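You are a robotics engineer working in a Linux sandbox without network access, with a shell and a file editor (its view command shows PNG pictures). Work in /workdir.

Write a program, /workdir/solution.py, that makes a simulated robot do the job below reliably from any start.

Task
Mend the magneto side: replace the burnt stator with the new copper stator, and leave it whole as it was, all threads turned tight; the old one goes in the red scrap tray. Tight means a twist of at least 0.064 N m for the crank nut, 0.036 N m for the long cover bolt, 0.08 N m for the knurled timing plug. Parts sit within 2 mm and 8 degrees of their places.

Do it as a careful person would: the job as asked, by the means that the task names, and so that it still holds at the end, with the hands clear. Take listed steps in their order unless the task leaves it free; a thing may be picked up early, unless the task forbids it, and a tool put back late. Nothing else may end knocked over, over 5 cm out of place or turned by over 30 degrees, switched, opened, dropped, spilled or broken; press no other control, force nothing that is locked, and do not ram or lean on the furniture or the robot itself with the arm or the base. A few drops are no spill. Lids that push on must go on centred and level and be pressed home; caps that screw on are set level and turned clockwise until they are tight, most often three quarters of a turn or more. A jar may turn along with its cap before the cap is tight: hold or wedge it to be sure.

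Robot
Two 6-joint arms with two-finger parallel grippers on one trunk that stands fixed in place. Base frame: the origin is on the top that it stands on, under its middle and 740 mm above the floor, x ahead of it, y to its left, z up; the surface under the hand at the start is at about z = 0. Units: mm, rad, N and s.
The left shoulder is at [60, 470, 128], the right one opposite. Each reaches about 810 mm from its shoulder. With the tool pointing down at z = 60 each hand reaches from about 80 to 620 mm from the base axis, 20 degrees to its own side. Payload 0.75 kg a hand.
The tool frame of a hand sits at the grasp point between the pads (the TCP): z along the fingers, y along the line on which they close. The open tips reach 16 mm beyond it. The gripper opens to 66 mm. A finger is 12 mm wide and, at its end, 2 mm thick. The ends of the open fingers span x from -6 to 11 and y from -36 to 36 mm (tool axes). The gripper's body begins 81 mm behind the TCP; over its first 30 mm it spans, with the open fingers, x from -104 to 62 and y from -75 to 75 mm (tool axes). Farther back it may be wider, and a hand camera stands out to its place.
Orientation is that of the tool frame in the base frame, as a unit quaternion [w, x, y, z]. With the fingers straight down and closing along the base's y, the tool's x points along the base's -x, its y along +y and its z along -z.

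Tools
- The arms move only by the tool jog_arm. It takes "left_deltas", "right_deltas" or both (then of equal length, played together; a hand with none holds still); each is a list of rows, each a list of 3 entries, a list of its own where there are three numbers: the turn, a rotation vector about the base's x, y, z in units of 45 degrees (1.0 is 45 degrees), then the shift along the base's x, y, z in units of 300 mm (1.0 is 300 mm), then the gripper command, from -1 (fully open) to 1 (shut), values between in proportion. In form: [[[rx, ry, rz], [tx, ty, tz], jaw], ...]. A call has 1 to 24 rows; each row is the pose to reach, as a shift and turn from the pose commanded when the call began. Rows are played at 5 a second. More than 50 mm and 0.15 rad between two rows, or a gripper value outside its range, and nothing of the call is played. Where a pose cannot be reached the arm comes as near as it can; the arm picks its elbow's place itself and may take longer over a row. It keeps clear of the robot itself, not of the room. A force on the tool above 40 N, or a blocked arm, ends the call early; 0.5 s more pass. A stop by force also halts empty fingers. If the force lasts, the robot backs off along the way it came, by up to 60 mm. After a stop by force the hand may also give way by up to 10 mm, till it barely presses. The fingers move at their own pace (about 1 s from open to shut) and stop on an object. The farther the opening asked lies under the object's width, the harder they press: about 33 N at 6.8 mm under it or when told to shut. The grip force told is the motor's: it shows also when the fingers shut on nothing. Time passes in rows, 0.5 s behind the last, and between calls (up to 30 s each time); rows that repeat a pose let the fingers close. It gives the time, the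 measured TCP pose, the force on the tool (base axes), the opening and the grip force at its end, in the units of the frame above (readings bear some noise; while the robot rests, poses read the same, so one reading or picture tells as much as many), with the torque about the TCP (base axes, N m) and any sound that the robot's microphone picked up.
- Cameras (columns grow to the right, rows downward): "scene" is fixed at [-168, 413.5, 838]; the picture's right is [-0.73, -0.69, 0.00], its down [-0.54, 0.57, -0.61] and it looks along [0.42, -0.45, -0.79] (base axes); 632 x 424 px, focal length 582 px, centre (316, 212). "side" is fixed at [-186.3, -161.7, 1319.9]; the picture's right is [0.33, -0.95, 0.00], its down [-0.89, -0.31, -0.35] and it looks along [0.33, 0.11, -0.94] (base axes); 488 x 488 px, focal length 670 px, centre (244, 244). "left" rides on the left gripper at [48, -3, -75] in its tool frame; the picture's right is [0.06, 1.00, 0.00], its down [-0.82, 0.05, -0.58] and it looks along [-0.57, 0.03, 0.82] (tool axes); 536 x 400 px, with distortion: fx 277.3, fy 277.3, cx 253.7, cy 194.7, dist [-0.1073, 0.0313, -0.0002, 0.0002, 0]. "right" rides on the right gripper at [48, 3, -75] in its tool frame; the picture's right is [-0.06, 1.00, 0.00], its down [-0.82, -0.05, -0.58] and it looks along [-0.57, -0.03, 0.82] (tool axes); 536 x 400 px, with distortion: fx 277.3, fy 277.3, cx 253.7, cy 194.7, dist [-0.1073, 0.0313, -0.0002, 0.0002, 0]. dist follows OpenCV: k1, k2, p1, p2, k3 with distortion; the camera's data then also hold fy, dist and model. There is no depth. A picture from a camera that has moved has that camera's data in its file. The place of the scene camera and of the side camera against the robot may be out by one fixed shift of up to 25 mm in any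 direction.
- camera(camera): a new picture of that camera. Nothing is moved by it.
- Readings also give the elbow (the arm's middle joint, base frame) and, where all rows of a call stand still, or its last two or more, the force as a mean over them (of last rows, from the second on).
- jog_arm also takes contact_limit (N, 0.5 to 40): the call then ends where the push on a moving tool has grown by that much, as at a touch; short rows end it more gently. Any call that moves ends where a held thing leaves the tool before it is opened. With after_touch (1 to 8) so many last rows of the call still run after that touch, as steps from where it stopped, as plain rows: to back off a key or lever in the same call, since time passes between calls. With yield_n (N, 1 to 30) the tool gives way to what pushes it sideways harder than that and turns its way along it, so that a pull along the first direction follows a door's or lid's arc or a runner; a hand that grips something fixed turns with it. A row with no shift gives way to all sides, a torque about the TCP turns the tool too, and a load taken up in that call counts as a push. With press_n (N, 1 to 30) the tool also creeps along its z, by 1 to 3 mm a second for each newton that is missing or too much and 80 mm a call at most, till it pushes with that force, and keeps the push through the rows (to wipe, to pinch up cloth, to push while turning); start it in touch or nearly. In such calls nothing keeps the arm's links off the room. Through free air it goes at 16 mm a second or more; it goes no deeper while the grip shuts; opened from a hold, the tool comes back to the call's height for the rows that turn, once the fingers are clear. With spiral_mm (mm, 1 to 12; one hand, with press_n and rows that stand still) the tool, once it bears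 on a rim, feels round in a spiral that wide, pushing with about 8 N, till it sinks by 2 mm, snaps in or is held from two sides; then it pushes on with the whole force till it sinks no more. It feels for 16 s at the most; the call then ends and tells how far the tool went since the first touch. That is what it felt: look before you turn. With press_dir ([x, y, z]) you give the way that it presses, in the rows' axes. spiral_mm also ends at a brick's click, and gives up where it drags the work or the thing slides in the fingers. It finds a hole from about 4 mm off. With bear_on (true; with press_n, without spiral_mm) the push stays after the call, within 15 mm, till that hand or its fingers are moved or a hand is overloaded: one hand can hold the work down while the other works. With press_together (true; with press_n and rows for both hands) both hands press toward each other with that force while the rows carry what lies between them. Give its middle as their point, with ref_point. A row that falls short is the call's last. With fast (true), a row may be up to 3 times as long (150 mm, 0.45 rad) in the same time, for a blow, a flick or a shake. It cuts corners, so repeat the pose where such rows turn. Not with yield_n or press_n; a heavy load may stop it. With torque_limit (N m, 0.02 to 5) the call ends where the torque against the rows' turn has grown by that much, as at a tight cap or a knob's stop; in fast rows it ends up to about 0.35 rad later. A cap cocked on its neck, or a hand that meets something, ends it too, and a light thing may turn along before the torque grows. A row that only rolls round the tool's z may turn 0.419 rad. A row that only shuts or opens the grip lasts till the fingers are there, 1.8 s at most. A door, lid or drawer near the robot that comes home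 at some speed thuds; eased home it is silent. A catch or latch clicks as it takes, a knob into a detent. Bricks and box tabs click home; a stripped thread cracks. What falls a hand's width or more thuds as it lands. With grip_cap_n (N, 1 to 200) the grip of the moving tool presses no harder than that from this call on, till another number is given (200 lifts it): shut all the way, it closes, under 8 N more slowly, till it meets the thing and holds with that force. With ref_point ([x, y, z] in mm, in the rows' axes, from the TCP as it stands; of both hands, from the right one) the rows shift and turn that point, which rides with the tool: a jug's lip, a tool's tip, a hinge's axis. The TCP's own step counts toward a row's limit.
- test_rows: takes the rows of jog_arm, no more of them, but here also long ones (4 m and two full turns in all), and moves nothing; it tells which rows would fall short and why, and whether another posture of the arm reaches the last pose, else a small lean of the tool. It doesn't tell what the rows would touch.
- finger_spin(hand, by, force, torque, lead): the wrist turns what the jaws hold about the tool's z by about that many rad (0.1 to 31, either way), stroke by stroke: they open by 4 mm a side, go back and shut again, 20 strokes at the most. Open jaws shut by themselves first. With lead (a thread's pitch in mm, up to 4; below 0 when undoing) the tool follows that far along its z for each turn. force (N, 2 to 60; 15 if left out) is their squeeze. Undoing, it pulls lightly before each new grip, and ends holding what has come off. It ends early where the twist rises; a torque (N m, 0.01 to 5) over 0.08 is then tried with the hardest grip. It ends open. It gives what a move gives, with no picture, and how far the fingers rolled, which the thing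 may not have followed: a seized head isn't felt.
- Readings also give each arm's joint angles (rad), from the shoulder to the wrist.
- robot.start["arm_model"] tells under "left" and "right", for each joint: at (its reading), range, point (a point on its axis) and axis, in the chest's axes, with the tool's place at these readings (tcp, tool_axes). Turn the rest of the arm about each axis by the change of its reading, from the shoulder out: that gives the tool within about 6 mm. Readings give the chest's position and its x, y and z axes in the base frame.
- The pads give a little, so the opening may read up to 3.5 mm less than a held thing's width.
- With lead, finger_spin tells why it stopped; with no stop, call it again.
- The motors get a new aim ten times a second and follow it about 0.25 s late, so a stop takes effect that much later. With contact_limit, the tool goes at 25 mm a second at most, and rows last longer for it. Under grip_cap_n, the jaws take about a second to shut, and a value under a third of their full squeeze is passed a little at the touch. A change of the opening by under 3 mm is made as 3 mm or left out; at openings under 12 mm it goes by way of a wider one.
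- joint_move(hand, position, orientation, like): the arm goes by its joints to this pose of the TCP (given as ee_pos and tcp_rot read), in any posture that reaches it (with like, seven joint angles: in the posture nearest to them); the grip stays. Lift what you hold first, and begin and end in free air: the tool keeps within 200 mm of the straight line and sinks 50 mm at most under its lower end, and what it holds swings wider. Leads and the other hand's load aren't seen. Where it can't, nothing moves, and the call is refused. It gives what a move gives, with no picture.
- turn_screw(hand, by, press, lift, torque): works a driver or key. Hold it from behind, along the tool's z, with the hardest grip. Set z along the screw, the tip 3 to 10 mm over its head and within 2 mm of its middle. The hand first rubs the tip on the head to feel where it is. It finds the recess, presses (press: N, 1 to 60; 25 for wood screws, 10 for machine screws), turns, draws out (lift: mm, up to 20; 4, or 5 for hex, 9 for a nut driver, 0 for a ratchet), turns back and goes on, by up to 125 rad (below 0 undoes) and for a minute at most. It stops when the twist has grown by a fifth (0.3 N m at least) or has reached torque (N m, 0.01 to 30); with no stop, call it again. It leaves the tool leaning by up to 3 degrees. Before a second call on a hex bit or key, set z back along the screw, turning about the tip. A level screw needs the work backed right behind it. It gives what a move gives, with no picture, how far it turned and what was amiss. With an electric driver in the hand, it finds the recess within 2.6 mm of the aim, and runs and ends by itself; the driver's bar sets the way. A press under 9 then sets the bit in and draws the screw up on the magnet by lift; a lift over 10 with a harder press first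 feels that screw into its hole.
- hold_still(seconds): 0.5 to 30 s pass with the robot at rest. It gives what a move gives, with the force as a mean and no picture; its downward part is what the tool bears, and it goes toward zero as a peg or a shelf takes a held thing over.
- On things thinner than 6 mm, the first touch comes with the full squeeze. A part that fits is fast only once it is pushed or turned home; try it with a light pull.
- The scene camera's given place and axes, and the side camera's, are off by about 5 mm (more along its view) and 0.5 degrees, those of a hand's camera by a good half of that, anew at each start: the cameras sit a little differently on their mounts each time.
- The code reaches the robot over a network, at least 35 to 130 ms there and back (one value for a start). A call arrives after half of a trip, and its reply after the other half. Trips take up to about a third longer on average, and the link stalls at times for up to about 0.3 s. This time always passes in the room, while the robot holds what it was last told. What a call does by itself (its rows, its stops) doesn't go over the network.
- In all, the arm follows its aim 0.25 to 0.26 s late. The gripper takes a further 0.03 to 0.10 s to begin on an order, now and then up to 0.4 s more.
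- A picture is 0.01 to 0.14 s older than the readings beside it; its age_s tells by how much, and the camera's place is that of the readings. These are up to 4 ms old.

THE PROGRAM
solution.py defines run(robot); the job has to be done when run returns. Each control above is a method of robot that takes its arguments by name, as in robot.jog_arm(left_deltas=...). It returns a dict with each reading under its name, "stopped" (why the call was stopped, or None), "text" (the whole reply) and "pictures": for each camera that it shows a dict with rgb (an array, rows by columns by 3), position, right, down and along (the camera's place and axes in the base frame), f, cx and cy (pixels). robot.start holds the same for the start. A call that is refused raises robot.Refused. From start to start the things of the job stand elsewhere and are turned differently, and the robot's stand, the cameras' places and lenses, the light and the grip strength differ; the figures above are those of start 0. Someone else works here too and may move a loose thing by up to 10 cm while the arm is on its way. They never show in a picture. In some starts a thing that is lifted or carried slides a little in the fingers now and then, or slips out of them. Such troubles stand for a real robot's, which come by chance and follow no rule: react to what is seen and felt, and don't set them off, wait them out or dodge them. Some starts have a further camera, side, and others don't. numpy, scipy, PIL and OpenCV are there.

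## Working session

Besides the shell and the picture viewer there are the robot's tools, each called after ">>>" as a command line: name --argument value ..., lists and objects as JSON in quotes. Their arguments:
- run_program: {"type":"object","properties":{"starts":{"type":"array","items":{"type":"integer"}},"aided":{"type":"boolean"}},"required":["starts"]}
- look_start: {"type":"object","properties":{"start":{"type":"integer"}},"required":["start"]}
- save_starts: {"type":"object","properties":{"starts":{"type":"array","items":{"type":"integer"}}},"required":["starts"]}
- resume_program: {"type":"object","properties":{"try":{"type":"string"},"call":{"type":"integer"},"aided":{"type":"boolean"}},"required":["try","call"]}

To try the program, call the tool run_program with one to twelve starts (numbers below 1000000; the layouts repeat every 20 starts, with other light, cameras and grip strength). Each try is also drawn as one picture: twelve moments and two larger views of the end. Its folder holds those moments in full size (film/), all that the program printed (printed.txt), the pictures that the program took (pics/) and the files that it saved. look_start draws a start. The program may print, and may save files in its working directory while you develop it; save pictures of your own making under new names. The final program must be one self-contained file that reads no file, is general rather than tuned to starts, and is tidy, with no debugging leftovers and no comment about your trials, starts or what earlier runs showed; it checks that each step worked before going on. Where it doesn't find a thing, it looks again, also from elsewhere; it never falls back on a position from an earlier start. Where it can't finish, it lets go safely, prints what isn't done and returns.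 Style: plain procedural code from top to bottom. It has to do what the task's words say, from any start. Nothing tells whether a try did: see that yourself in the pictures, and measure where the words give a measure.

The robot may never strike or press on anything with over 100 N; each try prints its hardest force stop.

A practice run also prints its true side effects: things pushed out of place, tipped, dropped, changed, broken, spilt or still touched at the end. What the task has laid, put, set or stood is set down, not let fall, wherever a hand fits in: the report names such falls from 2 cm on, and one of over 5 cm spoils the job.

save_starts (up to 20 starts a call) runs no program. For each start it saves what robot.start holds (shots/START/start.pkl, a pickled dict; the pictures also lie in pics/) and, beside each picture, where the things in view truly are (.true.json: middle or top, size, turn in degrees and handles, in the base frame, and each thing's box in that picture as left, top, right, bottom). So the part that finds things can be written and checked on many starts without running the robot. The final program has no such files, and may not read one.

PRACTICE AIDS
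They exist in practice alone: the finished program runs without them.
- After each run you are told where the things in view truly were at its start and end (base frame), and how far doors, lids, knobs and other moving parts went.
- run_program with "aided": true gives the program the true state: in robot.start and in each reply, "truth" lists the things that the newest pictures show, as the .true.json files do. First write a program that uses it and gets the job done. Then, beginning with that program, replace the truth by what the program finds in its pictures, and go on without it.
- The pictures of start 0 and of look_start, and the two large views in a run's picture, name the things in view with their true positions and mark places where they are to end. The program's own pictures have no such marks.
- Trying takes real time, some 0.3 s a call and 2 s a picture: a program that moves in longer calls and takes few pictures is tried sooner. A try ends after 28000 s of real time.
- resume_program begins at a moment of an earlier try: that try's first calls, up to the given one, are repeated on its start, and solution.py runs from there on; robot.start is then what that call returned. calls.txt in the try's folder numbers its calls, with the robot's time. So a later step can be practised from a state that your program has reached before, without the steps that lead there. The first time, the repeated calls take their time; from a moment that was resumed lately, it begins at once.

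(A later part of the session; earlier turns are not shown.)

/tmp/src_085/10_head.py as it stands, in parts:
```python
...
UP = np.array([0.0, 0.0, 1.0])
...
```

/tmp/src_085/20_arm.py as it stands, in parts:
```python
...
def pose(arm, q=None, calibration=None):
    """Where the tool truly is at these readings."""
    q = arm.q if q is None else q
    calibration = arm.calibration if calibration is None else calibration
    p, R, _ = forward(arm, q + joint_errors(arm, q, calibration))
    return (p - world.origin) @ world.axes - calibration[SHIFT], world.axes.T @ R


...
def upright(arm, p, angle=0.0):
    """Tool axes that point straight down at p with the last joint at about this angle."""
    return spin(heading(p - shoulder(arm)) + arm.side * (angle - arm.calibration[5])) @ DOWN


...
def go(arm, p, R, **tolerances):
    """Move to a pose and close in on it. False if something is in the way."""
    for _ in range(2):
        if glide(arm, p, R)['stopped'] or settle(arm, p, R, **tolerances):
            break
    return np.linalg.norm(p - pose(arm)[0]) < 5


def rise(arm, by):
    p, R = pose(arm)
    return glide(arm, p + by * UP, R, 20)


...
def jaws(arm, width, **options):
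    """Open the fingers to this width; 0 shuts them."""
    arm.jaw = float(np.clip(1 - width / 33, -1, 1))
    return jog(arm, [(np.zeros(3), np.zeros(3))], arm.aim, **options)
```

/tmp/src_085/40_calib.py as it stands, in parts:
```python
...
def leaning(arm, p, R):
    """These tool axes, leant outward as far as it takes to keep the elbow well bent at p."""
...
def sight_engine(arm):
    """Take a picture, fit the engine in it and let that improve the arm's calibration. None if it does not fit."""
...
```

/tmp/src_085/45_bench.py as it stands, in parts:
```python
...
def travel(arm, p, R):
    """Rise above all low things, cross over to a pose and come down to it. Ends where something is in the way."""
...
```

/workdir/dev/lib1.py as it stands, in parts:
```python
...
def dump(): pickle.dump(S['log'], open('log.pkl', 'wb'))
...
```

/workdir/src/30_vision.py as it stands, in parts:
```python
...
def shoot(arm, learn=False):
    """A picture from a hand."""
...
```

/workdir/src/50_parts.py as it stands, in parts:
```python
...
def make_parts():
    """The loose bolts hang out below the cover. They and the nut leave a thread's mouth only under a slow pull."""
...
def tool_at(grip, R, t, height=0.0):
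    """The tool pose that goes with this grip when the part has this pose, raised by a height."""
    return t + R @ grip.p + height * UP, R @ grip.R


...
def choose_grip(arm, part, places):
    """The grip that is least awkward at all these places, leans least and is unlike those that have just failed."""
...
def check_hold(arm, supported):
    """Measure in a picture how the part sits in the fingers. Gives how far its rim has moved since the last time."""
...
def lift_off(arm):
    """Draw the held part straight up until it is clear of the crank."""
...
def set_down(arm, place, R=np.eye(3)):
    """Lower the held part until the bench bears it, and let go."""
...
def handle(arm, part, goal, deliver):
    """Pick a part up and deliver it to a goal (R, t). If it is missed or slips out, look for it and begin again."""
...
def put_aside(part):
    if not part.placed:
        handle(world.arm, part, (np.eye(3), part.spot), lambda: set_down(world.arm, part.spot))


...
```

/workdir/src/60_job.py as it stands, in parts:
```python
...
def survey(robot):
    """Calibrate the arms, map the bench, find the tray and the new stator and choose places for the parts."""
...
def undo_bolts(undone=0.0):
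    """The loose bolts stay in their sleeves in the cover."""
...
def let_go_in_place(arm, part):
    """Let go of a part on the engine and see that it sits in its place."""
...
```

```bash
cd /workdir && grep -h "EXP" runs/0[6-9]*/log.txt | cut -c1-170 | awk '!s[$0]++' | head -100
```

```text
[699 1178] EXP plunge [-1.2  0. ] ch 0.3 pre [ 14.37 -24.5 ] post [ 4.49 -0.76 46.88] F [  1.  -3. -10.] 
[761 1268] EXP plunge [1.2 0. ] ch 1.1 pre [ 14.52 -22.54] post [ 4.6  -1.48 46.53] F [  8. -18.  -2.] 
[823 1356] EXP plunge [0.  1.2] ch 0.6 pre [ 13.82 -24.18] post [ 3.89 -0.16 40.2 ] F [  1.  -2. -12.] 
[884 1442] EXP plunge [-0.  -1.2] ch 0.7 pre [ 14.08 -23.61] post [ 5.   -1.42 47.3 ] F [  5. -10.  -7.] 
[946 1530] EXP plunge [-0.85  0.85] ch 0.8 pre [ 13.22 -22.89] post [ 3.85  0.5  39.88] F [ -1.   1. -12.] 
[1007 1616] EXP plunge [ 0.85 -0.85] ch 0.7 pre [ 12.92 -22.27] post [ 3.33  0.39 41.59] F [ -1.   3. -12.] 
[1068 1702] EXP plunge [-2.  0.] ch 0.7 pre [ 13.12 -22.82] post [ 4.    1.19 39.93] F [ -0.   2. -11.] 
[1129 1788] EXP plunge [2. 0.] ch 0.8 pre [ 13.36 -21.85] post [ 3.92 -0.09 42.04] F [ 2. -6. -7.] 
[1190 1874] EXP plunge [0. 2.] ch 0.7 pre [ 12.15 -21.78] post [ 3.45  0.83 39.14] F [ -0.   0. -11.] 
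[1251 1960] EXP plunge [-0. -2.] ch 0.9 pre [ 11.17 -23.03] post [ 2.72 -0.77 41.79] F [  0.   0. -11.] 
[1312 2046] EXP plunge [-1.41  1.41] ch 0.7 pre [ 11.71 -22.08] post [ 2.99 -0.05 40.37] F [ 0. -4. -9.] 
[1373 2132] EXP plunge [ 1.41 -1.41] ch 0.7 pre [ 11.68 -21.96] post [ 3.55 -1.44 42.29] F [  4. -13.  -3.] 
[1434 2218] EXP plunge [-2.8  0. ] ch 0.9 pre [ 11.14 -21.34] post [ 3.13 -1.08 43.1 ] F [ 4. -9. -4.] 
[1495 2304] EXP plunge [2.8 0. ] ch 1.3 pre [ 11.55 -20.87] post [ 2.55  0.69 40.31] F [ 2. -5. -7.] 
[1556 2390] EXP plunge [0.  2.8] ch 0.9 pre [ 11.84 -20.13] post [ 4.37  0.5  41.38] F [ 2. -4. -7.] 
[1617 2476] EXP plunge [-0.  -2.8] ch 0.8 pre [ 11.31 -20.22] post [ 3.33 -0.68 41.19] F [  3. -10.  -5.] 
[1678 2562] EXP plunge [-1.98  1.98] ch 0.9 pre [ 11.93 -20.3 ] post [ 3.73  1.31 38.77] F [ -0.   2. -11.] 
[1739 2647] EXP plunge [ 1.98 -1.98] ch 1.1 pre [ 10.75 -20.02] post [ 3.95  1.26 39.72] F [ -1.   3. -11.] 
[652 1111] EXP plunge [-1.2  0. ] [ 0.1 -0.3] [0.6 0.4 0.2] F13 -1,0,145 -2,0,103 -1,-1,103 -2,1,103 > -1,1,130 -0,0,94 -0,0,94 0,1,94
[663 1126] EXP plunge [1.2 0. ] [-0.2 -0.2] [-0.6 -1.1 -0. ] F5 1,0,146 1,0,104 2,-1,104 1,1,105 > 0,-1,130 -0,0,94 -0,0,94 0,1,94
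[676 1144] EXP plunge [0.  1.2] [0.1 0.5] [-0.8 -0.1  0.2] F12 0,2,145 -0,2,103 1,1,102 0,3,103 > 0,0,130 -0,0,94 -0,0,94 0,1,94
[689 1162] EXP plunge [-0.  -1.2] [0.  0.5] [0.2 0.8 0.1] F14 0,0,145 -0,0,103 1,-1,103 0,1,103 > 0,0,130 -0,0,94 -0,0,94 0,1,94
[701 1178] EXP plunge [-0.85  0.85] [-0.1 -0.4] [0.2 0.1 0.4] F6 -1,1,144 -1,1,102 -1,1,102 -1,2,102 > 0,1,130 -0,0,94 -0,0,94 0,1,94
[714 1195] EXP plunge [ 0.85 -0.85] [-0.1  0.1] [-1.6  0.6  4.2] F7 1,-1,146 1,-1,103 2,-1,104 1,-0,104 > -1,1,134 -0,0,94 -0,0,94 0,1,94
[726 1211] EXP plunge [-2.  0.] [-0.3  0.4] [1.3 0.1 0.4] F5 -2,0,146 -1,0,103 -1,0,103 -1,1,104 > -1,0,130 -0,0,94 -0,0,94 0,1,94
[737 1226] EXP plunge [2. 0.] [0.2 0.5] [-0.7  0.1  0.2] F7 2,0,146 2,0,103 4,-1,104 3,2,104 > 1,0,130 -0,0,94 1,-1,96 1,1,96
[754 1250] EXP plunge [0. 2.] [0.  0.5] [-0.2 -1.2  1.7] F4 0,3,145 -1,3,103 -0,2,103 -1,3,103 > 1,0,131 -0,0,93 -0,0,94 0,1,94
    exec('DOWN_BY=dict(plunge=plunge)\nPLAN=[("plunge",polar(r,a)[:2]) for r in (1.2,2,2.8) for a in (180,0,90,270,135,315)]\narm, part = world.arm, world.parts.cover\nde
    exec('def steps(arm, p, R):\n    for h in np.arange(13.5, -3, -1.5):\n        glide(arm, p + h * UP, R)\n        q, A = pose(arm); note("  step", h, np.round(q - p, 1
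[662 1119] EXP steps [1. 0.] ch 0.6 h 2.7 13 1,0,146 0,0,104 1,-1,104 0,1,105 t0 y0 > 1,0,132 0,0,94 0,0,94 0,1,94 t0 y0
[692 1148] EXP steps [-1.5  0. ] ch 2.0 h 3.8 21 -2,0,144 -2,1,101 -1,0,101 -2,2,102 t0 y0 > 0,-1,130 0,0,93 0,0,94 0,1,94 t0 y0
    exec('def steps(arm, p, R):\n    for h in np.arange(12, -4, -1.5):\n        f = glide(arm, p + h * UP, R)[arm.name + "_force"]\n        q, A = pose(arm)\n        if h
[716 1167] EXP drop12 [0.3 0.8] [ 0.2 -0.8  0.5] h 113.9 -1,0,147 -2,0,105 -1,-1,103 -1,2,106 t1 y1 > 0,-1,130 0,0,94 0,0,93 0,0,94 t0 y0
[841 1355] EXP soft8 [0.3 0.8] [ 0.2 -0.8  0.5] h -99 -1,0,146 -2,1,104 0,0,104 0,3,105 t1 y1 > 2,-21,133 3,-18,100 2,-17,87 1,-18,87 t6 y0
    exec('SEED=1;SIGMA=1.0;COUNT=12;MODES=["drop12","soft8","gentle","plunge"]\narm, part = world.arm, world.parts.cover\ndef state():\n    r = call(\'camera\', camera=\'
[712 1163] EXP gentle [ 0.2 -0.5] [-0.2 -1.5  1.1] h 6.5 -2,0,146 -3,-1,103 0,-3,103 -1,1,107 t2 y2 > -2,-2,136 -2,-1,96 0,-2,94 0,1,96 t2 y1
[741 1200] EXP plunge [ 0.2 -0.5] [-0.2 -1.5  1.1] h 6.2 -1,0,145 -2,0,102 1,-2,101 0,2,105 t2 y1 > 6,0,136 -13,1,102 10,-147,7 t6 y14
[696 1119] EXP arc  ch 0.6 [ 0.1  0.8 15.3][ 0.7 -0.2 -0.1] > [-0.5 -1.   0.4][-1.1  0.5 -0. ] [34 -3 -1  3] 0,0,130 0,0,94 0,0,94 0,0,94 t0 y0
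[731 1167] EXP arcg  ch inf [-0.6  0.5 16.3][ 0.7 -0.2  0.3] > [ 0.9  0.4 13.1][ 0.2 -0.   0.2] [11 -6  0  3] 0,0,137 45,102,5 2,-2,94 1,7,97 t3 y3
[704 1127] EXP drop13 [ 0.8 -1. ][ 0.1 -0.1 -0.1] ch 0.6 [ 0.8 -0.5 14. ][ 0.4 -0.4  0. ]  > 0,0,130 0,0,93 0,0,94 t0 y0
[867 1388] EXP drop13 [-0.1 -0.8][-0.1 -0.2  0.8] ch 2.1 [-0.4 -0.4 13.2][-0.2 -0.3  0.6]  > 0,0,130 0,0,94 0,0,94 0,0,94 t0 y0
[894 1426] EXP drop13 [ 0.1 -0.1][-0.1 -0.2 -0.3] ch 4.8 [-0.2  0.3 13.1][-0.2 -0.4 -0.2]  > 0,0,130 0,0,94 0,0,94 0,0,94 t0 y0
[923 1462] EXP drop13 [-0.2  0.2][-0.1  0.2 -0. ] ch 1.6 [-0.1  0.3 14.1][-0.1  0.1 -0.1]  > 0,-1,130 0,0,94 0,0,94 0,0,94 t0 y0
[979 1536] EXP drop13 [0.  0.6][ 0.1 -0.1 -0. ] ch 3.2 [-0.3 -0.6 13.8][-0.3 -0.1 -0.2]  > 0,1,130 0,0,94 0,0,94 0,0,94 t0 y0
[1032 1604] EXP drop13 [0.2 0.8][-0.1 -0.1  0.2] ch 4.7 [ 0.1  1.1 13.4][ 0.  -0.1  0.2]  > 1,0,130 0,0,94 0,0,94 0,0,94 t0 y0
[697 1114] EXP [1.6 0. ] [0. 0. 0.] ch 0.5 1,-1,143 1,-1,101 1,-1,100 t0 y0 > 0,0,130 0,0,94 0,0,94 t0 y0
[830 1320] EXP [ 0. -2.] [0. 0. 0.] ch 4.9 0,-2,143 0,-3,101 0,-3,101 -1,-2,101 t0 y0 > 0,0,130 0,0,94 0,0,94 0,0,94 t0 y0
[862 1360] EXP [0. 0.] [0.  0.  1.7] ch 2.6 0,0,142 -2,0,100 2,-1,100 1,2,100 t0 y2 > 0,0,130 0,0,94 0,0,94 0,0,94 t0 y0
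[900 1409] EXP [-2.5  0. ] [0. 0. 0.] ch 2.5 -1,0,142 -1,-1,100 -1,-2,100 -2,0,101 t0 y0 > 0,0,130 0,0,94 0,0,94 0,0,94 t0 y0
[924 1439] EXP [0. 3.] [0. 0. 0.] ch 5.6 0,3,142 0,3,100 0,2,100 0,4,100 t0 y0 > 5,10,135 -4,9,93 6,5,98 4,16,87 t4 y4
[927 1442] EXP seated? False
[708 1136] EXP [0.  3.3] [0. 0. 0.] ch 0.5 0,3,144 0,3,102 0,2,102 t0 y0 > 0,3,135 1,7,102 0,8,88 t7 y-1
[711 1138] EXP seated? False
[696 1120] EXP [0.  3.3] [0. 0. 0.] ch 0.5 0,3,143 -1,3,102 -1,2,101 t0 y0 > 0,2,135 2,5,102 -1,7,88 t7 y-1
[699 1122] EXP seated? False
[764 1216] EXP -1,0,130 0,0,94 0,0,94 0,0,94 t0 y0
[754 1229] EXP 10.0 [ -9.2 -51.3  28.6] -8,-56,158 -2,-53,123 -11,-48,112 -11,-57,113 t5 y-5 > -14,-57,145 -8,-53,118 -13,-48,95 -14,-55,101 t8 y-3 [3, 33, 1]
[753 1235] EXP 10.0 [ 0.6  0.4 10.5] 0,1,140 0,1,98 1,0,98 0,2,99 t0 y0 > 0,0,130 0,0,94 0,0,94 0,1,94 t0 y1 [4, 40, 0]
[777 1269] EXP 10.0 [-0.5  0.4 10.9] -1,1,141 -1,1,99 0,1,98 -1,2,99 t0 y1 > 1,0,130 0,0,94 0,0,94 0,1,94 t0 y0 [0, -120, -2]
[793 1291] EXP 10.0 [-0.7 -0.   9.4] 0,0,139 -1,0,97 -1,0,97 -1,1,97 t0 y0 > 0,0,130 0,0,94 0,0,94 0,1,94 t0 y0 [-9, 3, -1]
[813 1318] EXP 10.0 [ 0.5 -0.4 10.7] 0,0,141 0,1,98 0,0,98 0,1,99 t0 y0 > 0,0,130 0,0,94 0,0,94 0,1,94 t0 y0 [1, 0, 0]
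[839 1354] EXP 10.0 [-0.4  0.5  9.5] -1,1,139 0,0,97 0,0,97 -1,0,97 t0 y0 > 0,0,130 0,0,94 0,0,94 0,1,94 t0 y0 [-1, -6, -1]
[988 1601] EXP 10.0 [ 0.4 -0.5 10.1] 1,0,140 0,0,98 0,0,98 -1,1,98 t0 y0 > 0,1,130 0,0,94 0,0,94 0,1,94 t0 y0 [0, 0, 0]
[1010 1632] EXP 10.0 [-0.8 -0.3 10.1] 0,0,140 -1,0,97 0,-1,98 -1,0,97 t0 y0 > 0,0,130 0,0,94 0,0,94 0,1,94 t0 y0 [0, 0, -3]
[1030 1660] EXP 10.0 [-0.1  0.7 10.9] 0,1,140 0,2,98 1,0,99 0,1,98 t0 y0 > 0,-1,130 0,0,94 0,0,94 0,1,94 t0 y0 [1, -15, 23]
[1064 1708] EXP 10.0 [-2.  -0.6 11. ] -2,-1,141 -2,0,99 -2,0,98 -2,1,99 t0 y0 > 1,0,130 0,0,94 0,0,94 0,1,94 t0 y0 [-37, -8, 163]
[1103 1763] EXP 10.0 [-0.3  0.4 10.9] 0,0,140 0,1,98 0,1,98 -1,1,98 t0 y0 > -1,0,130 0,0,94 0,0,94 0,1,94 t0 y0 [-64, 13, 5]
[1124 1792] EXP 10.0 [ 0.9 -0.5  9.4] 1,-1,139 1,0,97 1,0,97 1,1,97 t0 y0 > 0,1,130 0,0,94 0,0,94 0,1,94 t0 y0 [5, 1, -12]
[1146 1822] EXP 10.0 [ 1.1  0.8 10.3] 1,1,140 1,0,98 1,0,98 1,1,98 t0 y0 > 0,0,130 0,0,94 0,0,94 0,1,93 t0 y0 [-17, 0, -1]
[755 1234] EXP 17.0 [-0.1  0.1 17.5] 0,0,147 0,1,105 0,0,104 -1,1,105 t0 y0 > 0,1,130 0,0,94 0,0,94 0,1,94 t0 y0 [3, 7, -2]
[783 1274] EXP 12.0 [-1.9  1.8 11.4] -2,2,141 -3,2,99 -2,1,99 -2,3,99 t0 y1 > 0,1,130 0,0,94 0,0,94 0,1,94 t0 y0 [47, 174, 11]
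[801 1305] EXP 17.0 [ 0.1  0.1 16.5] 0,0,146 -2,0,103 2,-2,104 1,3,105 t1 y2 > 1,1,130 0,0,94 0,0,94 0,1,94 t0 y0 [-6, 8, -49]
[824 1337] EXP 12.0 [ 0.1  0.4 11.4] 0,1,141 1,1,99 0,1,99 -1,1,99 t0 y0 > 0,0,130 0,0,94 0,0,94 0,1,94 t0 y0 [-9, 5, -1]
[844 1365] EXP 17.0 [-0.1 -1.1 16.7] 0,-1,146 -1,-1,104 0,-2,104 -1,0,104 t0 y1 > -1,0,130 0,0,94 0,0,94 0,1,94 t0 y0 [14, -5, -13]
[870 1402] EXP 12.0 [-0.1  0.5 11.8] 0,1,141 0,1,99 0,1,99 -1,2,99 t0 y0 > 0,0,130 0,0,94 0,0,94 0,1,94 t0 y0 [5, 21, 11]
[895 1437] EXP 17.0 [ 0.3 -0.1 17.2] 0,0,147 0,1,105 0,0,105 0,2,105 t0 y0 > 1,0,130 0,0,94 0,0,94 0,1,94 t0 y0 [-22, 4, 0]
[1119 1795] EXP 12.0 [ 0.6 -0.  11.8] 1,0,142 0,0,99 1,0,99 0,1,100 t0 y0 > -1,0,130 0,0,94 0,0,94 0,1,94 t0 y0 [0, 0, 0]
[1148 1836] EXP 17.0 [-0.8  0.3 16.3] -1,0,146 -1,0,104 0,-1,104 -1,2,104 t0 y1 > 0,0,130 0,0,94 0,0,94 0,1,94 t0 y0 [-17, -138, 0]
[1172 1869] EXP 12.0 [-1.  -0.6 11.2] -1,-1,141 0,-1,99 -1,0,99 -2,-1,99 t0 y-1 > 0,0,130 0,0,94 0,0,94 0,1,94 t0 y0 [121, 7, -3]
[1193 1898] EXP 17.0 [ 0.3  0.1 16.9] 1,0,146 0,1,104 1,0,104 0,2,104 t0 y0 > 0,-1,130 0,0,94 0,0,94 0,1,94 t0 y0 [-8, -5, 0]
[1487 2362] EXP 12.0 [ 0.2  0.  12.3] 0,0,142 0,1,100 0,0,100 -1,1,100 t0 y0 > 0,1,130 0,0,94 0,0,94 0,1,94 t0 y0 [0, -2, -5]
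[1506 2389] EXP 17.0 [ 0.   1.2 17.6] 0,1,147 2,1,105 0,2,105 -1,1,105 t0 y-1 > 0,1,130 0,0,94 0,0,94 0,1,94 t0 y0 [-19, 10, -67]
[1542 2439] EXP 12.0 [-0.1  0.3 12.1] 0,1,142 -1,1,100 0,0,99 -1,2,100 t0 y0 > 1,0,130 0,0,94 0,0,94 0,1,94 t0 y0 [-1, -22, 0]
[1580 2492] EXP 17.0 [-0.3 -0.4 17.7] 0,0,147 0,0,105 -1,1,105 -1,0,105 t0 y0 > 0,0,130 0,0,94 0,0,94 0,1,94 t0 y0 [6, 0, -6]
[1618 2546] EXP 12.0 [ 0.9 -0.4 11.7] 1,0,141 1,1,99 1,0,99 1,2,99 t0 y0 > 0,-1,130 0,0,94 0,0,94 0,1,94 t0 y0 [-1, 7, -35]
[1649 2589] EXP 17.0 [-1.2 -0.7 18.4] -1,0,148 0,-1,105 -1,-1,106 -1,1,106 t0 y0 > 0,0,130 0,0,94 0,0,94 0,1,94 t0 y0 [0, -2, -21]
[1894 2983] EXP 12.0 [-1.1  0.5 12.7] -2,0,142 -2,0,100 -1,-1,100 -2,1,100 t0 y0 > -1,0,130 0,0,94 0,0,94 0,1,94 t0 y0 [-6, -5, 83]
[2094 3313] EXP 17.0 [ 0.2  1.3 16.3] 0,1,146 -1,2,104 0,1,104 -1,3,104 t0 y0 > -1,0,130 0,0,94 0,0,93 0,1,94 t0 y0 [-3, -67, -18]
```

```bash
cd /workdir && cat > /tmp/w/cov.py <<'E'
import glob,pickle,re,sys,numpy as np
np.set_printoptions(precision=1,suppress=True,linewidth=200)
def load(f):
    out=[]
    with open(f,'rb') as h:
        while True:
            try: r=pickle.load(h)
            except Exception: return out
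            out.append(r[2].get('truth') if isinstance(r[2],dict) else None)
B=[np.array([80*np.cos(np.radians(a)),80*np.sin(np.radians(a))]) for a in (92,212,332)]
for d in sorted(sum((glob.glob(p) for p in sys.argv[1:]),[])):
    try: log=open(d+'/log.txt').read()
    except: continue
    m=list(re.finditer(r'\[(\d+) \d+\]  over cover .*T\[',log))
    if not m: continue
    T=load(d+'/rec.pkl'); crank=[np.array(t['centre'][:2]) for t in T[0] if 'plug' in t['name']]
    if not crank: continue
    crank=crank[0]
    for mm in m[:1]:
        n=int(mm.group(1))
        def pts(k):
            o={}
            for t in T[k] or []:
                c=np.array(t['centre'][:2])-crank
                if 'bolt' in t['name']:
                    i=int(np.argmin([np.linalg.norm(c-b) for b in B])); o[i]=(c-B[i],t['yaw'],t['centre'][2])
                if 'plug' in t['name']: o[3]=(c,t['yaw'],t['centre'][2])
            return o
        a,b=pts(n),pts(n+1)
        ref=B+[np.zeros(2)]
        A=np.vstack([[[1,0,-ref[i][1]],[0,1,ref[i][0]]] for i in a]); y=np.concatenate([a[i][0] for i in a])
        x=np.linalg.lstsq(A,y,rcond=None)[0]; x[2]*=57.3
        holds=re.findall(r'hold cover (\[.*?\]) (\[.*?\])',log[:mm.start()])[-1]
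        print(d[5:], 'n',len(a),'off',x,'worst %.1f'%max(np.linalg.norm(x[:2]+x[2]/57.3*np.array([-r[1],r[0]])) for r in B),'spin',[int((b[i][1]-a[i][1]+180)%360-180) for i in range(3) if i in a and i in b],'hold',*holds)
E
python /tmp/w/cov.py 'runs/07[0-9]_*' 'runs/08[0-4]_*' | cut -c1-170
```

```text
Traceback (most recent call last):
  File "/tmp/w/cov.py", line 29, in <module>
    a,b=pts(n),pts(n+1)
        ~~~^^^
  File "/tmp/w/cov.py", line 24, in pts
    c=np.array(t['centre'][:2])-crank
               ~^^^^^^^^^^
KeyError: 'centre'
```

```bash
cd /workdir && sed -i "s/            for t in T\[k\] or \[\]:/            for t in [t for t in T[k] or [] if 'centre' in t]:/" /tmp/w/cov.py && python /tmp/w/cov.py 'runs/07[0-9]_*' 'runs/08[0-4]_*' | cut -c1-170
```

```text
074_start506 n 3 off [-0.8 -0.5  0.1] worst 1.1 spin [5, -3] hold [0.19 0.07 0.13] [-0.32  0.29 -0.1 ]
075_start511 n 4 off [-0.5  0.2 -0.1] worst 0.7 spin [-2, 1, 3] hold [-0.01  0.07 -0.01] [-0.11  0.15 -0.2 ]
075_start512 n 4 off [-0.7 -0.3  0.1] worst 0.9 spin [0, -162, -1] hold [-0.19 -0.1   0.3 ] [ 0.05 -0.24  0.3 ]
075_start513 n 4 off [0.  0.2 0.9] worst 1.5 spin [2, 11, 77] hold [ 0.07 -0.04  0.14] [0.07 0.22 0.7 ]
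075_start514 n 4 off [ 0.3 -0.   0.4] worst 0.8 spin [1, -11, 2] hold [-0.13 -0.05  0.07] [-0.1  -0.04  0.2 ]
075_start515 n 4 off [-0.7 -0.   0.3] worst 1.2 spin [9, -1, -1] hold [ 0.02 -0.07  0.17] [0.12 0.1  0.1 ]
075_start516 n 4 off [-0.5 -0.   0.4] worst 1.1 spin [-6, 0, 3] hold [ 0.15 -0.02 -0.11] [-0.18  0.1   0.3 ]
075_start517 n 4 off [-0.2 -0.  -0.6] worst 1.0 spin [1, -4, 38] hold [ 0.27 -0.05 -0.24] [-0.01  0.13 -0.1 ]
075_start518 n 4 off [ 0.5 -0.8  0.5] worst 1.7 spin [-36, -15, -6] hold [ 0.03 -0.    0.23] [-0.07  0.18  0.5 ]
075_start519 n 4 off [ 0.  -0.  -0.5] worst 0.6 spin [1, 22, 15] hold [-0.32  0.01  0.1 ] [ 0.16 -0.25 -0.6 ]
075_start520 n 4 off [0.  0.2 0.1] worst 0.4 spin [51, -12, 14] hold [0.06 0.03 0.01] [-0.14  0.23 -0.1 ]
075_start521 n 4 off [-0.5 -0.   0.4] worst 1.1 spin [-178, -5, -8] hold [ 0.13 -0.05  0.04] [0.06 0.09 0.2 ]
075_start522 n 4 off [-0.2  0.2 -0. ] worst 0.4 spin [0, 0, 1] hold [-0.12  0.08  0.16] [-0.26 -0.06  0.1 ]
076_start523 n 4 off [ 0.  -0.8 -0.5] worst 1.3 spin [26, -3, 2] hold [0.2  0.02 0.33] [-0.13  0.19  0.3 ]
076_start524 n 4 off [-1.2  0.5  0.8] worst 2.4 spin [73, -3, -7] hold [0.16 0.01 0.19] [0.   0.32 0.5 ]
076_start525 n 4 off [-0.5 -0.5  0.2] worst 1.0 spin [-26, -2, -14] hold [ 0.02 -0.    0.19] [-0.1   0.11  0.4 ]
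076_start526 n 3 off [-1.3 -0.7 -0. ] worst 1.5 spin [17, -124, 2] hold [ 0.02  0.04 -0.  ] [-0.29 -0.01 -0.  ]
076_start527 n 4 off [-0.5 -0.  -0.1] worst 0.6 spin [1, 30, -17] hold [ 0.06 -0.09 -0.07] [-0.01  0.34 -0.  ]
076_start528 n 4 off [-0.2 -0.   0.5] worst 1.0 spin [5, 20, -13] hold [0.14 0.03 0.12] [-0.17  0.27  0.1 ]
076_start530 n 3 off [-0.3  0.7 -0.8] worst 1.8 spin [-16, -90, 1] hold [ 0.17 -0.01  0.1 ] [-0.04  0.33 -0.4 ]
076_start531 n 4 off [-0.2 -0.   0.2] worst 0.5 spin [2, 2, 1] hold [0.07 0.07 0.27] [-0.24  0.13  0.  ]
076_start532 n 4 off [-0.2 -0.5 -0. ] worst 0.6 spin [2, -6, 11] hold [-0.06 -0.    0.15] [-0.14 -0.13  0.1 ]
076_start533 n 4 off [-0.2 -0.8  0.5] worst 1.4 spin [0, -6, -1] hold [0.23 0.01 0.29] [-0.13  0.33  0.3 ]
076_start534 n 4 off [-0.2 -0.   0.5] worst 1.0 spin [-12, 4, 1] hold [0.07 0.03 0.26] [0.05 0.21 0.1 ]
080_start2039 n 4 off [-0.2  1.   0.5] worst 1.7 spin [21, 1, -2] hold [-0.37 -0.03 -0.15] [ 0.04 -0.23  0.  ]
080_start539 n 4 off [-0.5 -0.   0.8] worst 1.6 spin [38, -8, 1] hold [-0.22  0.01  0.16] [ 0.04 -0.07  0.5 ]
080_start544 n 4 off [-0.2 -0.5 -0. ] worst 0.6 spin [-12, 6, 11] hold [0.23 0.   0.23] [-0.05  0.33  0.4 ]
080_start545 n 4 off [-1.  -0.8  0.3] worst 1.6 spin [-14, -173, -112] hold [0.24 0.14 0.32] [-0.24  0.2   0.2 ]
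080_start549 n 4 off [-0.5 -0.3 -0.1] worst 0.7 spin [0, 0, -6] hold [-0.41  0.17  0.23] [-0.39 -0.5  -0.  ]
080_start553 n 4 off [0.  0.7 0.9] worst 1.9 spin [23, -13, 137] hold [-0.12  0.01  0.13] [-0.09  0.03  0.4 ]
080_start554 n 4 off [-0.5 -0.5 -0.1] worst 0.9 spin [0, 0, 2] hold [-0.08  0.02  0.19] [ 0.09 -0.08  0.2 ]
081_start559 n 4 off [-0.2  0.7  0.6] worst 1.5 spin [12, -7, 1] hold [-0.16  0.01 -0.01] [ 0.01 -0.09  0.  ]
084_start2045 n 4 off [-0.5 -0.   0. ] worst 0.5 spin [-6, -1, 1] hold [0.15 0.05 0.17] [-0.1   0.31  0.  ]
084_start560 n 4 off [-0.5  1.   0.4] worst 1.6 spin [-4, -1, 0] hold [ 0.04 -0.08 -0.06] [ 0.02  0.03 -0.  ]
084_start561 n 4 off [-0.7  0.2 -0.3] worst 1.2 spin [-1, -9, -6] hold [-0.04 -0.01  0.05] [0.07 0.01 0.  ]
084_start562 n 4 off [-0.5  0.5  0.2] worst 1.0 spin [23, 11, 2] hold [-0.24  0.13  0.12] [-0.18 -0.17 -0.  ]
084_start563 n 4 off [ 0.3  0.2 -0.1] worst 0.5 spin [0, 2, -1] hold [-0.21  0.05  0.02] [-0.42 -0.25 -0.  ]
084_start565 n 4 off [-1.5 -0.  -0.3] worst 1.8 spin [-4, 30, -7] hold [ 0.25 -0.13  0.41] [ 0.24  0.4  -0.  ]
084_start567 n 4 off [-0.7  0.5  0.1] worst 1.0 spin [-9, 27, 5] hold [ 0.14 -0.06  0.17] [ 0.14  0.14 -0.  ]
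084_start568 n 4 off [-0.2  0.2 -0. ] worst 0.4 spin [0, 2, -2] hold [-0.02  0.01  0.17] [-0.04  0.14  0.  ]
084_start571 n 4 off [0.  0.2 0.8] worst 1.3 spin [-2, -1, -25] hold [ 0.18 -0.03  0.21] [-0.11  0.05  0.  ]
084_start573 n 4 off [-0.5  1.   0.4] worst 1.6 spin [-1, -2, -7] hold [0.09 0.06 0.15] [-0.26  0.34  0.  ]
```

```bash
cd /workdir && ls runs/086_start2053/pics runs/090_start573/pics | grep png | tail -12 | tr '\n' ' '; python - <<'E'
import cv2,glob,numpy as np
a=sorted(glob.glob('/workdir/runs/086_start2053/pics/*left.png'))
print(a)
ims=[cv2.imread(f) for f in a[-2:]]
cv2.imwrite('/tmp/w/a.png',cv2.resize(np.hstack(ims),None,fx=1.5,fy=1.5,interpolation=cv2.INTER_CUBIC))
E
```

```text
882_scene.png 885_scene.png 897_left.png 902_scene.png 905_scene.png 918_left.png 928_scene.png 931_scene.png 944_left.png 953_scene.png 956_scene.png 974_left.png ['/workdir/runs/086_start2053/pics/818_left.png', '/workdir/runs/086_start2053/pics/821_left.png']
```

View /tmp/w/a.png

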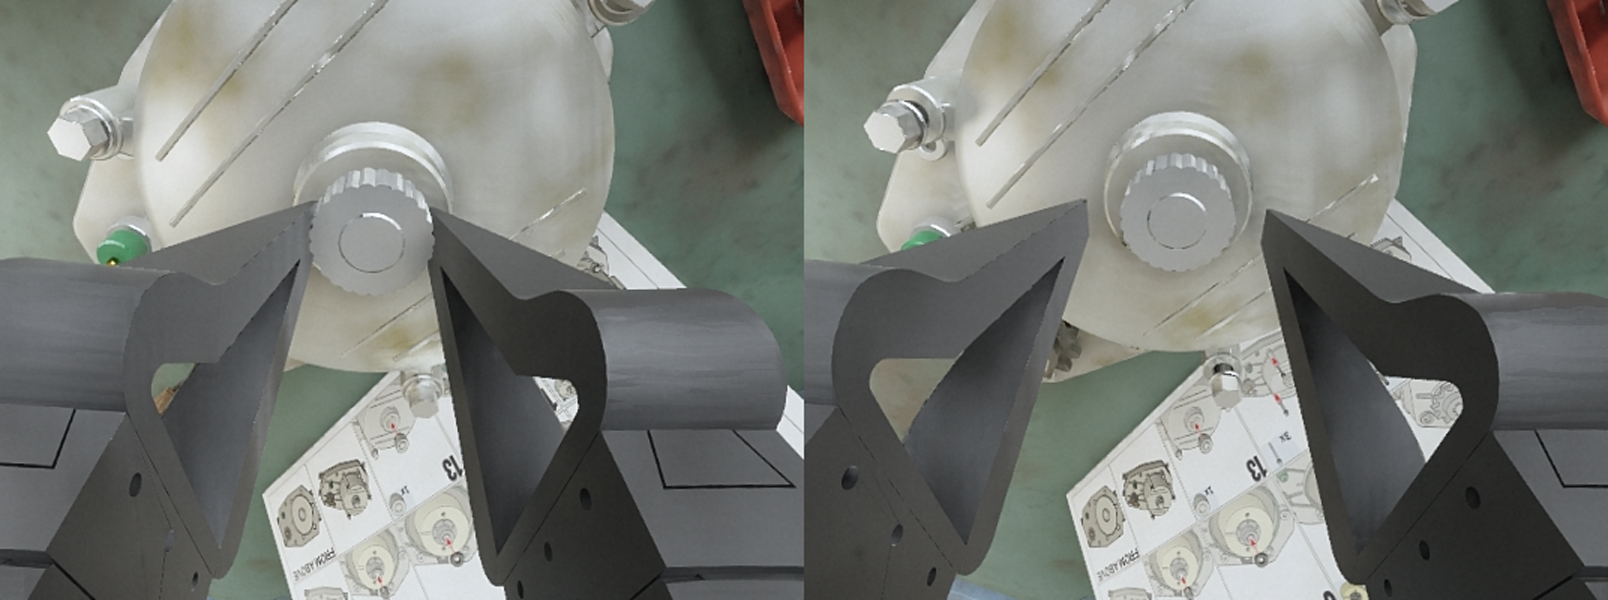

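```bash
mkdir -p /tmp/w/st && cd /tmp/w && cat > /tmp/w/dump.py <<'E'
import sys,os,pickle,copy,numpy as np,cv2
cv2.setNumThreads(1)
run=sys.argv[1]
src=open(f'/workdir/runs/{run}/solution.py').read()
G={'__name__':'x'}; exec(src,G)
DEV,world=G['DEV'],G['world']; DEV.out=open(os.devnull,'w')
out=[]
def note(*a):
    if len(a)>1 and isinstance(a[1],str) and a[1]=='cover' and a[0] in (' over','shut',' hold',' lies',' again','found'):
        arm=world.arm; part=world.parts.cover
        out.append(dict(tag=a[0].strip(),call=DEV.calls,arm={k:copy.deepcopy(v) for k,v in vars(arm).items() if k not in('held',)},grip=copy.deepcopy(part.grip),origin=world.origin,axes=world.axes,truth=DEV.truth,crank=DEV.crank,pose=G['pose'](arm),a=a[2:],gains=dict(world.gains),tints=copy.deepcopy(world.tints),R=part.R,t=part.t))
        if a[0]==' lies': raise G['DevEnd']()
G['note']=note
try: G['real_run'](G['DevRobot'](None,(run,99999)))
except G['DevEnd']: pass
pickle.dump(out,open(f'/tmp/w/st/{run}.pkl','wb')); print(run,[o['tag'] for o in out])
E
export OMP_NUM_THREADS=1; time (ls /workdir/runs | grep "^084_\|^080_\|^076_" | xargs -P 2 -n 1 timeout 250 python dump.py 2>&1 | cut -c1-150)
```

```text
076_start523 ['shut', 'found', 'shut', 'hold', 'hold', 'over', 'lies']
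076_start524 ['shut', 'found', 'shut', 'hold', 'hold', 'over', 'lies']
076_start526 ['shut', 'found', 'shut', 'hold', 'hold', 'over', 'lies']
076_start525 ['shut', 'found', 'shut', 'hold', 'hold', 'over', 'lies']
076_start527 ['shut', 'found', 'shut', 'hold', 'hold', 'over', 'lies']
076_start528 ['shut', 'found', 'shut', 'hold', 'hold', 'over', 'lies']
076_start530 ['shut', 'found', 'shut', 'hold', 'hold', 'over', 'lies']
076_start531 ['shut', 'found', 'shut', 'hold', 'hold', 'over', 'lies']
076_start532 ['shut', 'found', 'shut', 'hold', 'hold', 'over', 'lies']
076_start533 ['shut', 'found', 'shut', 'hold', 'hold', 'over', 'lies']
Trying again, because the flywheel left the fingers.
Stopped because the flywheel could not be moved. Not done: refit the flywheel; refit the washer; refit and tighten the crank nut; refit the cover; tig
076_start529 ['shut']
076_start534 ['shut', 'found', 'shut', 'hold', 'hold', 'over', 'lies']
Trying again, because the flywheel left the fingers.
080_start2039 ['shut', 'found', 'shut', 'hold', 'hold', 'over', 'lies']
080_start539 ['shut', 'found', 'shut', 'hold', 'hold', 'over', 'lies']
080_start544 ['shut', 'found', 'shut', 'hold', 'hold', 'over', 'lies']
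080_start545 ['shut', 'found', 'shut', 'hold', 'hold', 'over', 'lies']
Trying again, because the burnt stator left the fingers.
080_start549 ['shut', 'found', 'shut', 'hold', 'hold', 'over', 'lies']
080_start553 ['shut', 'found', 'shut', 'hold', 'hold', 'over', 'lies']
080_start554 ['shut', 'found', 'shut', 'hold', 'hold', 'over', 'lies']
Stopped because the fingers do not find the crank nut. Not done: refit and tighten the crank nut; refit the cover; tighten the cover bolts; tighten th
080_start559 ['shut']
Trying again, because the washer left the fingers.
084_start2045 ['shut', 'found', 'shut', 'hold', 'hold', 'over', 'lies']
084_start560 ['shut', 'found', 'shut', 'hold', 'hold', 'over', 'lies']
084_start561 ['shut', 'found', 'shut', 'hold', 'hold', 'over', 'lies']
084_start562 ['shut', 'found', 'shut', 'hold', 'hold', 'over', 'lies']
084_start563 ['shut', 'found', 'shut', 'hold', 'hold', 'over', 'lies']
084_start565 ['shut', 'found', 'shut', 'hold', 'hold', 'over', 'lies']
Trying again, because the flywheel left the fingers.
084_start567 ['shut', 'found', 'shut', 'hold', 'hold', 'over', 'lies']
084_start568 ['shut', 'found', 'shut', 'hold', 'hold', 'over', 'lies']
084_start571 ['shut', 'found', 'shut', 'hold', 'hold', 'over', 'lies']
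084_start573 ['shut', 'found', 'shut', 'hold', 'hold', 'over', 'lies']
real	7m21.106s
user	14m8.512s
sys	0m6.128s
```

```bash
cd /tmp/w && cat > an.py <<'E'
import glob,pickle,numpy as np,cv2
np.set_printoptions(precision=2,suppress=True,linewidth=220)
B=[np.array([80*np.cos(np.radians(a)),80*np.sin(np.radians(a))]) for a in (92,212,332)]
def truepose(o):
    a={}
    for t in o['truth']:
        if 'centre' not in t: continue
        c=np.array(t['centre'][:2])-o['crank'][:2]
        if 'bolt' in t['name']:
            i=int(np.argmin([np.linalg.norm(c-b) for b in B])); a[i]=c-B[i]
        if 'plug' in t['name']: a[3]=c
    ref=B+[np.zeros(2)]
    A=np.vstack([[[1,0,-ref[i][1]],[0,1,ref[i][0]]] for i in a]); x=np.linalg.lstsq(A,np.concatenate(list(a.values())),rcond=None)[0]; x[2]*=57.3
    return x
rows=[]
for f in sorted(glob.glob('st/*.pkl')):
    out=pickle.load(open(f,'rb')); ov=[o for o in out if o['tag']=='over']
    if not ov: continue
    o=ov[0]; p,R=o['pose']; A=R@o['grip'].R.T; t=p-A@o['grip'].p; w=cv2.Rodrigues(A)[0].ravel()*57.3
    x=truepose(o); e=x-np.r_[t[:2],w[2]]
    arm=o['arm']; sh=((arm['points'][0]-o['origin'])@o['axes']-arm['calibration'][15:18])[:2]; u=-sh/np.linalg.norm(sh); v=np.array([-u[1],u[0]])
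    l=[q for q in out if q['tag']=='lies'][0]; xl=truepose(l); el=xl-np.r_[l['a'][0][:2],l['a'][1][2]]
    tx=R[:2,0]; ty=R[:2,1]
    print(f[3:-4][-9:].rjust(9),arm['name'][0],'bel',np.r_[t[:2],w[2]],'err',e,'out,tan',np.array([e[:2]@u,e[:2]@v]),'tool',np.array([e[:2]@tx,e[:2]@ty]),'q5 %4d'%(arm['q'][5]*57.3),'give',arm['calibration'][12:15]*1000,'lies err',el)
    rows.append(np.r_[t[:2],w[2],e,e[:2]@u,e[:2]@v,e[:2]@tx,e[:2]@ty,el,arm['side']])
r=np.array(rows); print(r.mean(0)); print(r.std(0))
for s in (1,-1): print(s,r[r[:,-1]==s].mean(0))
E
python an.py
```

```text
_start523 r bel [ 0.28 -0.1  -0.16] err [-0.28 -0.65 -0.29] out,tan [-0.71  0.01] tool [ 0.56 -0.43] q5   36 give [ 5.07 -5.24  4.94] lies err [ 0.   0.2 -0.1]
_start524 l bel [-0.46  0.08 -0.02] err [-0.79  0.42  0.78] out,tan [-0.64 -0.62] tool [ 0.86 -0.25] q5   29 give [-1.3   0.52  6.98] lies err [-0.29  0.62  0.61]
_start525 l bel [-0.22 -0.43 -0.1 ] err [-0.28 -0.07  0.34] out,tan [-0.05 -0.28] tool [ 0.15 -0.25] q5   21 give [-2.44 -0.56  9.7 ] lies err [-0.62  0.2   0.2 ]
_start526 r bel [-0.46 -0.22  0.12] err [-0.87 -0.45 -0.12] out,tan [-0.75  0.63] tool [0.98 0.05] q5   33 give [ 3.39 -9.29  4.19] lies err [ 0.77 -0.31 -0.6 ]
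_start527 r bel [ 0.04 -0.21  0.03] err [-0.54  0.21 -0.16] out,tan [0.05 0.58] tool [0.36 0.46] q5   44 give [-0.82  6.58  6.64] lies err [-0.04  1.    0.01]
_start528 l bel [0.41 0.38 0.02] err [-0.66 -0.38  0.53] out,tan [ 0.07 -0.76] tool [ 0.2  -0.73] q5   20 give [-0.59  8.3   2.49] lies err [-0.53  0.93  0.51]
_start530 r bel [0.09 0.4  0.09] err [-0.42  0.27 -0.88] out,tan [0.07 0.49] tool [0.34 0.37] q5   48 give [-5.32  7.7   9.84] lies err [-0.14  1.03 -0.8 ]
_start531 r bel [-0.37  0.04  0.07] err [ 0.12 -0.04  0.13] out,tan [-0.01 -0.13] tool [-0.13 -0.01] q5   92 give [-1.93  3.38 -3.12] lies err [-0.17  0.78  0.11]
_start532 r bel [-0.13 -0.43 -0.12] err [-0.12 -0.07  0.11] out,tan [-0.11  0.08] tool [ 0.14 -0.01] q5   37 give [ 4.93 -3.21 -4.95] lies err [ 0.71  0.26 -0.19]
_start533 l bel [ 0.13 -0.25  0.1 ] err [-0.38 -0.5   0.45] out,tan [ 0.37 -0.51] tool [-0.08 -0.63] q5   27 give [-1.94 -0.8   2.78] lies err [-0.43  0.46  0.5 ]
_start534 l bel [ 0.41 -0.34  0.02] err [-0.66  0.34  0.53] out,tan [-0.58 -0.47] tool [ 0.71 -0.23] q5   19 give [0.74 4.45 3.61] lies err [-0.22  0.76  1.3 ]
start2039 l bel [-0.09  0.55  0.09] err [-0.16  0.45  0.45] out,tan [-0.48 -0.02] tool [0.43 0.2 ] q5   29 give [ 0.94 -1.43 -6.13] lies err [0.01 0.68 0.8 ]
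_start539 l bel [-0.15 -0.31 -0.11] err [-0.35  0.31  0.9 ] out,tan [-0.4  -0.25] tool [ 0.47 -0.03] q5   29 give [ 1.53 -2.37  7.01] lies err [-0.47  0.72 -0.2 ]
_start544 l bel [-0.15 -0.56 -0.06] err [-0.1   0.06  0.05] out,tan [-0.09 -0.08] tool [ 0.11 -0.03] q5   28 give [-1.47 -4.37  4.56] lies err [-0.63 -0.5   0.1 ]
_start545 l bel [-0.49 -0.21  0.01] err [-0.51 -0.54  0.3 ] out,tan [ 0.29 -0.68] tool [ 0.18 -0.72] q5   37 give [-2.1  -7.54 -4.32] lies err [-0.19  0.17  0.2 ]
_start549 l bel [-0.35 -0.49  0.04] err [-0.15  0.24 -0.16] out,tan [-0.28 -0.06] tool [0.25 0.14] q5   42 give [-1.51 -0.84 -4.88] lies err [-0.3   0.17 -0.2 ]
_start553 l bel [0.31 0.33 0.21] err [-0.31  0.42  0.67] out,tan [-0.49 -0.18] tool [0.51 0.08] q5   27 give [-1.15  6.83  9.62] lies err [ 11.   -12.12  -3.78]
_start554 l bel [ 0.02 -0.46 -0.13] err [-0.52 -0.04 -0.  ] out,tan [-0.17 -0.5 ] tool [ 0.43 -0.3 ] q5   33 give [3.74 2.73 5.48] lies err [0.45 0.09 0.1 ]
start2045 l bel [ 0.55 -0.14  0.13] err [-1.05  0.14 -0.11] out,tan [-0.55 -0.9 ] tool [ 0.84 -0.64] q5   22 give [-2.47  0.81  6.7 ] lies err [-0.68  0.06 -0.  ]
_start560 l bel [0.18 0.38 0.21] err [-0.68  0.62  0.23] out,tan [-0.84 -0.37] tool [ 0.91 -0.04] q5   22 give [0.77 0.15 2.44] lies err [-0.47  0.54  0.11]
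_start561 l bel [ 0.    0.12 -0.26] err [-0.75  0.13 -0.08] out,tan [-0.44 -0.62] tool [ 0.62 -0.44] q5   19 give [-0.39  9.44 11.18] lies err [ 0.18  0.66 -0.09]
_start562 l bel [-0.29 -0.2   0.05] err [-0.21  0.7   0.18] out,tan [-0.73  0.01] tool [0.53 0.51] q5   46 give [ 2.07  0.98 -4.37] lies err [-0.25 -0.01  0.21]
_start563 r bel [0.5  0.31 0.12] err [-0.25 -0.06 -0.25] out,tan [-0.15  0.21] tool [0.24 0.07] q5   37 give [4.11 0.5  3.13] lies err [ 0.58 -0.08 -0.2 ]
_start565 l bel [-0.48  0.14  0.14] err [-1.02 -0.14 -0.49] out,tan [-0.28 -1.  ] tool [ 0.62 -0.83] q5   21 give [-1.49 -4.42  8.02] lies err [-0.07 -0.09  0.11]
_start567 r bel [-0.21  0.25  0.12] err [-0.54  0.25 -0.02] out,tan [0.08 0.59] tool [0.35 0.49] q5   44 give [-2.23  3.67 10.5 ] lies err [ 0.48 -0.05 -0.39]
_start568 l bel [ 0.56 -0.13  0.07] err [-0.81  0.38 -0.07] out,tan [-0.68 -0.58] tool [ 0.85 -0.3 ] q5   21 give [-1.73 -0.17  5.07] lies err [0.16 0.3  0.21]
_start571 r bel [0.44 0.35 0.13] err [-0.44 -0.1   0.63] out,tan [-0.21  0.4 ] tool [ 0.4  -0.21] q5   92 give [0.14 4.6  5.16] lies err [-0.3   0.72  0.21]
_start573 l bel [-0.06  0.35 -0.03] err [-0.44  0.65  0.47] out,tan [-0.74 -0.23] tool [0.77 0.15] q5   27 give [ 0.89 -8.35  6.62] lies err [ 0.08  0.76 -0.09]
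[ 0.   -0.03  0.03 -0.47  0.09  0.15 -0.3  -0.19  0.45 -0.13  0.31 -0.07 -0.05  0.36]
[0.33 0.32 0.11 0.29 0.36 0.4  0.34 0.45 0.29 0.37 2.1  2.35 0.82 0.93]
1 [-0.01 -0.06  0.02 -0.52  0.17  0.26 -0.35 -0.43  0.49 -0.23  0.35 -0.29  0.03  1.  ]
-1 [ 0.02  0.04  0.04 -0.37 -0.07 -0.1  -0.19  0.32  0.36  0.09  0.21  0.39 -0.22 -1.  ]
```

```bash
cd /workdir && cat > dev/teach_hook.py <<'E'
KEEP = []
def keep(tag, arm, shot=None):
    shot = shot or shoot(arm); p, R = pose(arm); cover = world.parts.cover
    KEEP.append(dict(tag=tag, q=arm.q.copy(), pose=(p, R), width=arm.width, truth=DEV.truth, crank=DEV.crank, grip=cover.grip, origin=world.origin, axes=world.axes,
                     arm={k: v for k, v in vars(arm).items() if k not in ('held', 'views')},
                     shot=dict(R=R.T @ shot.R, t=(shot.t - p) @ R, focal=shot.focal, centre=shot.centre, dist=shot.dist, channels=shot.channels.astype(np.float16), clear=shot.clear.astype(np.uint8))))
    pickle.dump(KEEP, open('keep.pkl', 'wb'))

def run(robot):
    world.parts = parts = make_parts(); cover = parts.cover; I = np.eye(3)
    try:
        survey(robot); arm = world.arm
        grip = cover.grip = choose_grip(arm, cover, [(I, cover.seat), (I, cover.spot)])
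        jaws(arm, 66); travel(arm, *tool_at(grip, I, cover.seat, 45)); sight_engine(arm)
        jaws(arm, 46); go(arm, *tool_at(grip, I, cover.seat, 15), within=1.0, height_within=2.0); go(arm, *tool_at(grip, I, cover.seat), height_within=0.7)
        keep('t46', arm); jaws(arm, 36); keep('t36', arm); jaws(arm, 0); keep('t0', arm); jaws(arm, 46); rise(arm, 40)
        undo_bolts(); put_aside(cover); world.outline = open_engine_outline
        jaws(arm, 66); travel(arm, 160 * UP, leaning(arm, 160 * UP, upright(arm, 160 * UP))); sight_engine(arm)
        for k in range(3):
            def deliver():
                keep('lifted', arm)
                travel(arm, *tool_at(cover.grip, I, cover.seat, 128 - cover.seat[2])); keep('high', arm); check_hold(arm, False)
                go(arm, *tool_at(cover.grip, I, cover.seat, 20.5), within=1.2, height_within=3.0); keep('mid', arm)
                n = DEV.calls; go(arm, *tool_at(cover.grip, I, cover.seat, 12.5), within=0.3, height_within=1.5); note('settled in', DEV.calls - n); keep('low', arm)
                if k < 2: lift_off(arm); set_down(arm, cover.spot)
                else: jaws(arm, 46); keep('free', arm); let_go_in_place(arm, cover)
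            old = globals()['check_hold']
            def spy(arm, supported):
                if supported: keep('bench', arm)
                return old(arm, supported)
            globals()['check_hold'] = spy
            handle(arm, cover, (I, cover.seat), deliver)
            globals()['check_hold'] = old
    except (Stuck, Lost, robot.Refused) as trouble:
        note('STUCK', trouble)
E
cat src/60_job.py dev/teach_hook.py > dev/job_teach.py && ./build.sh dev/job_teach.py
```

```text
(no output)
```

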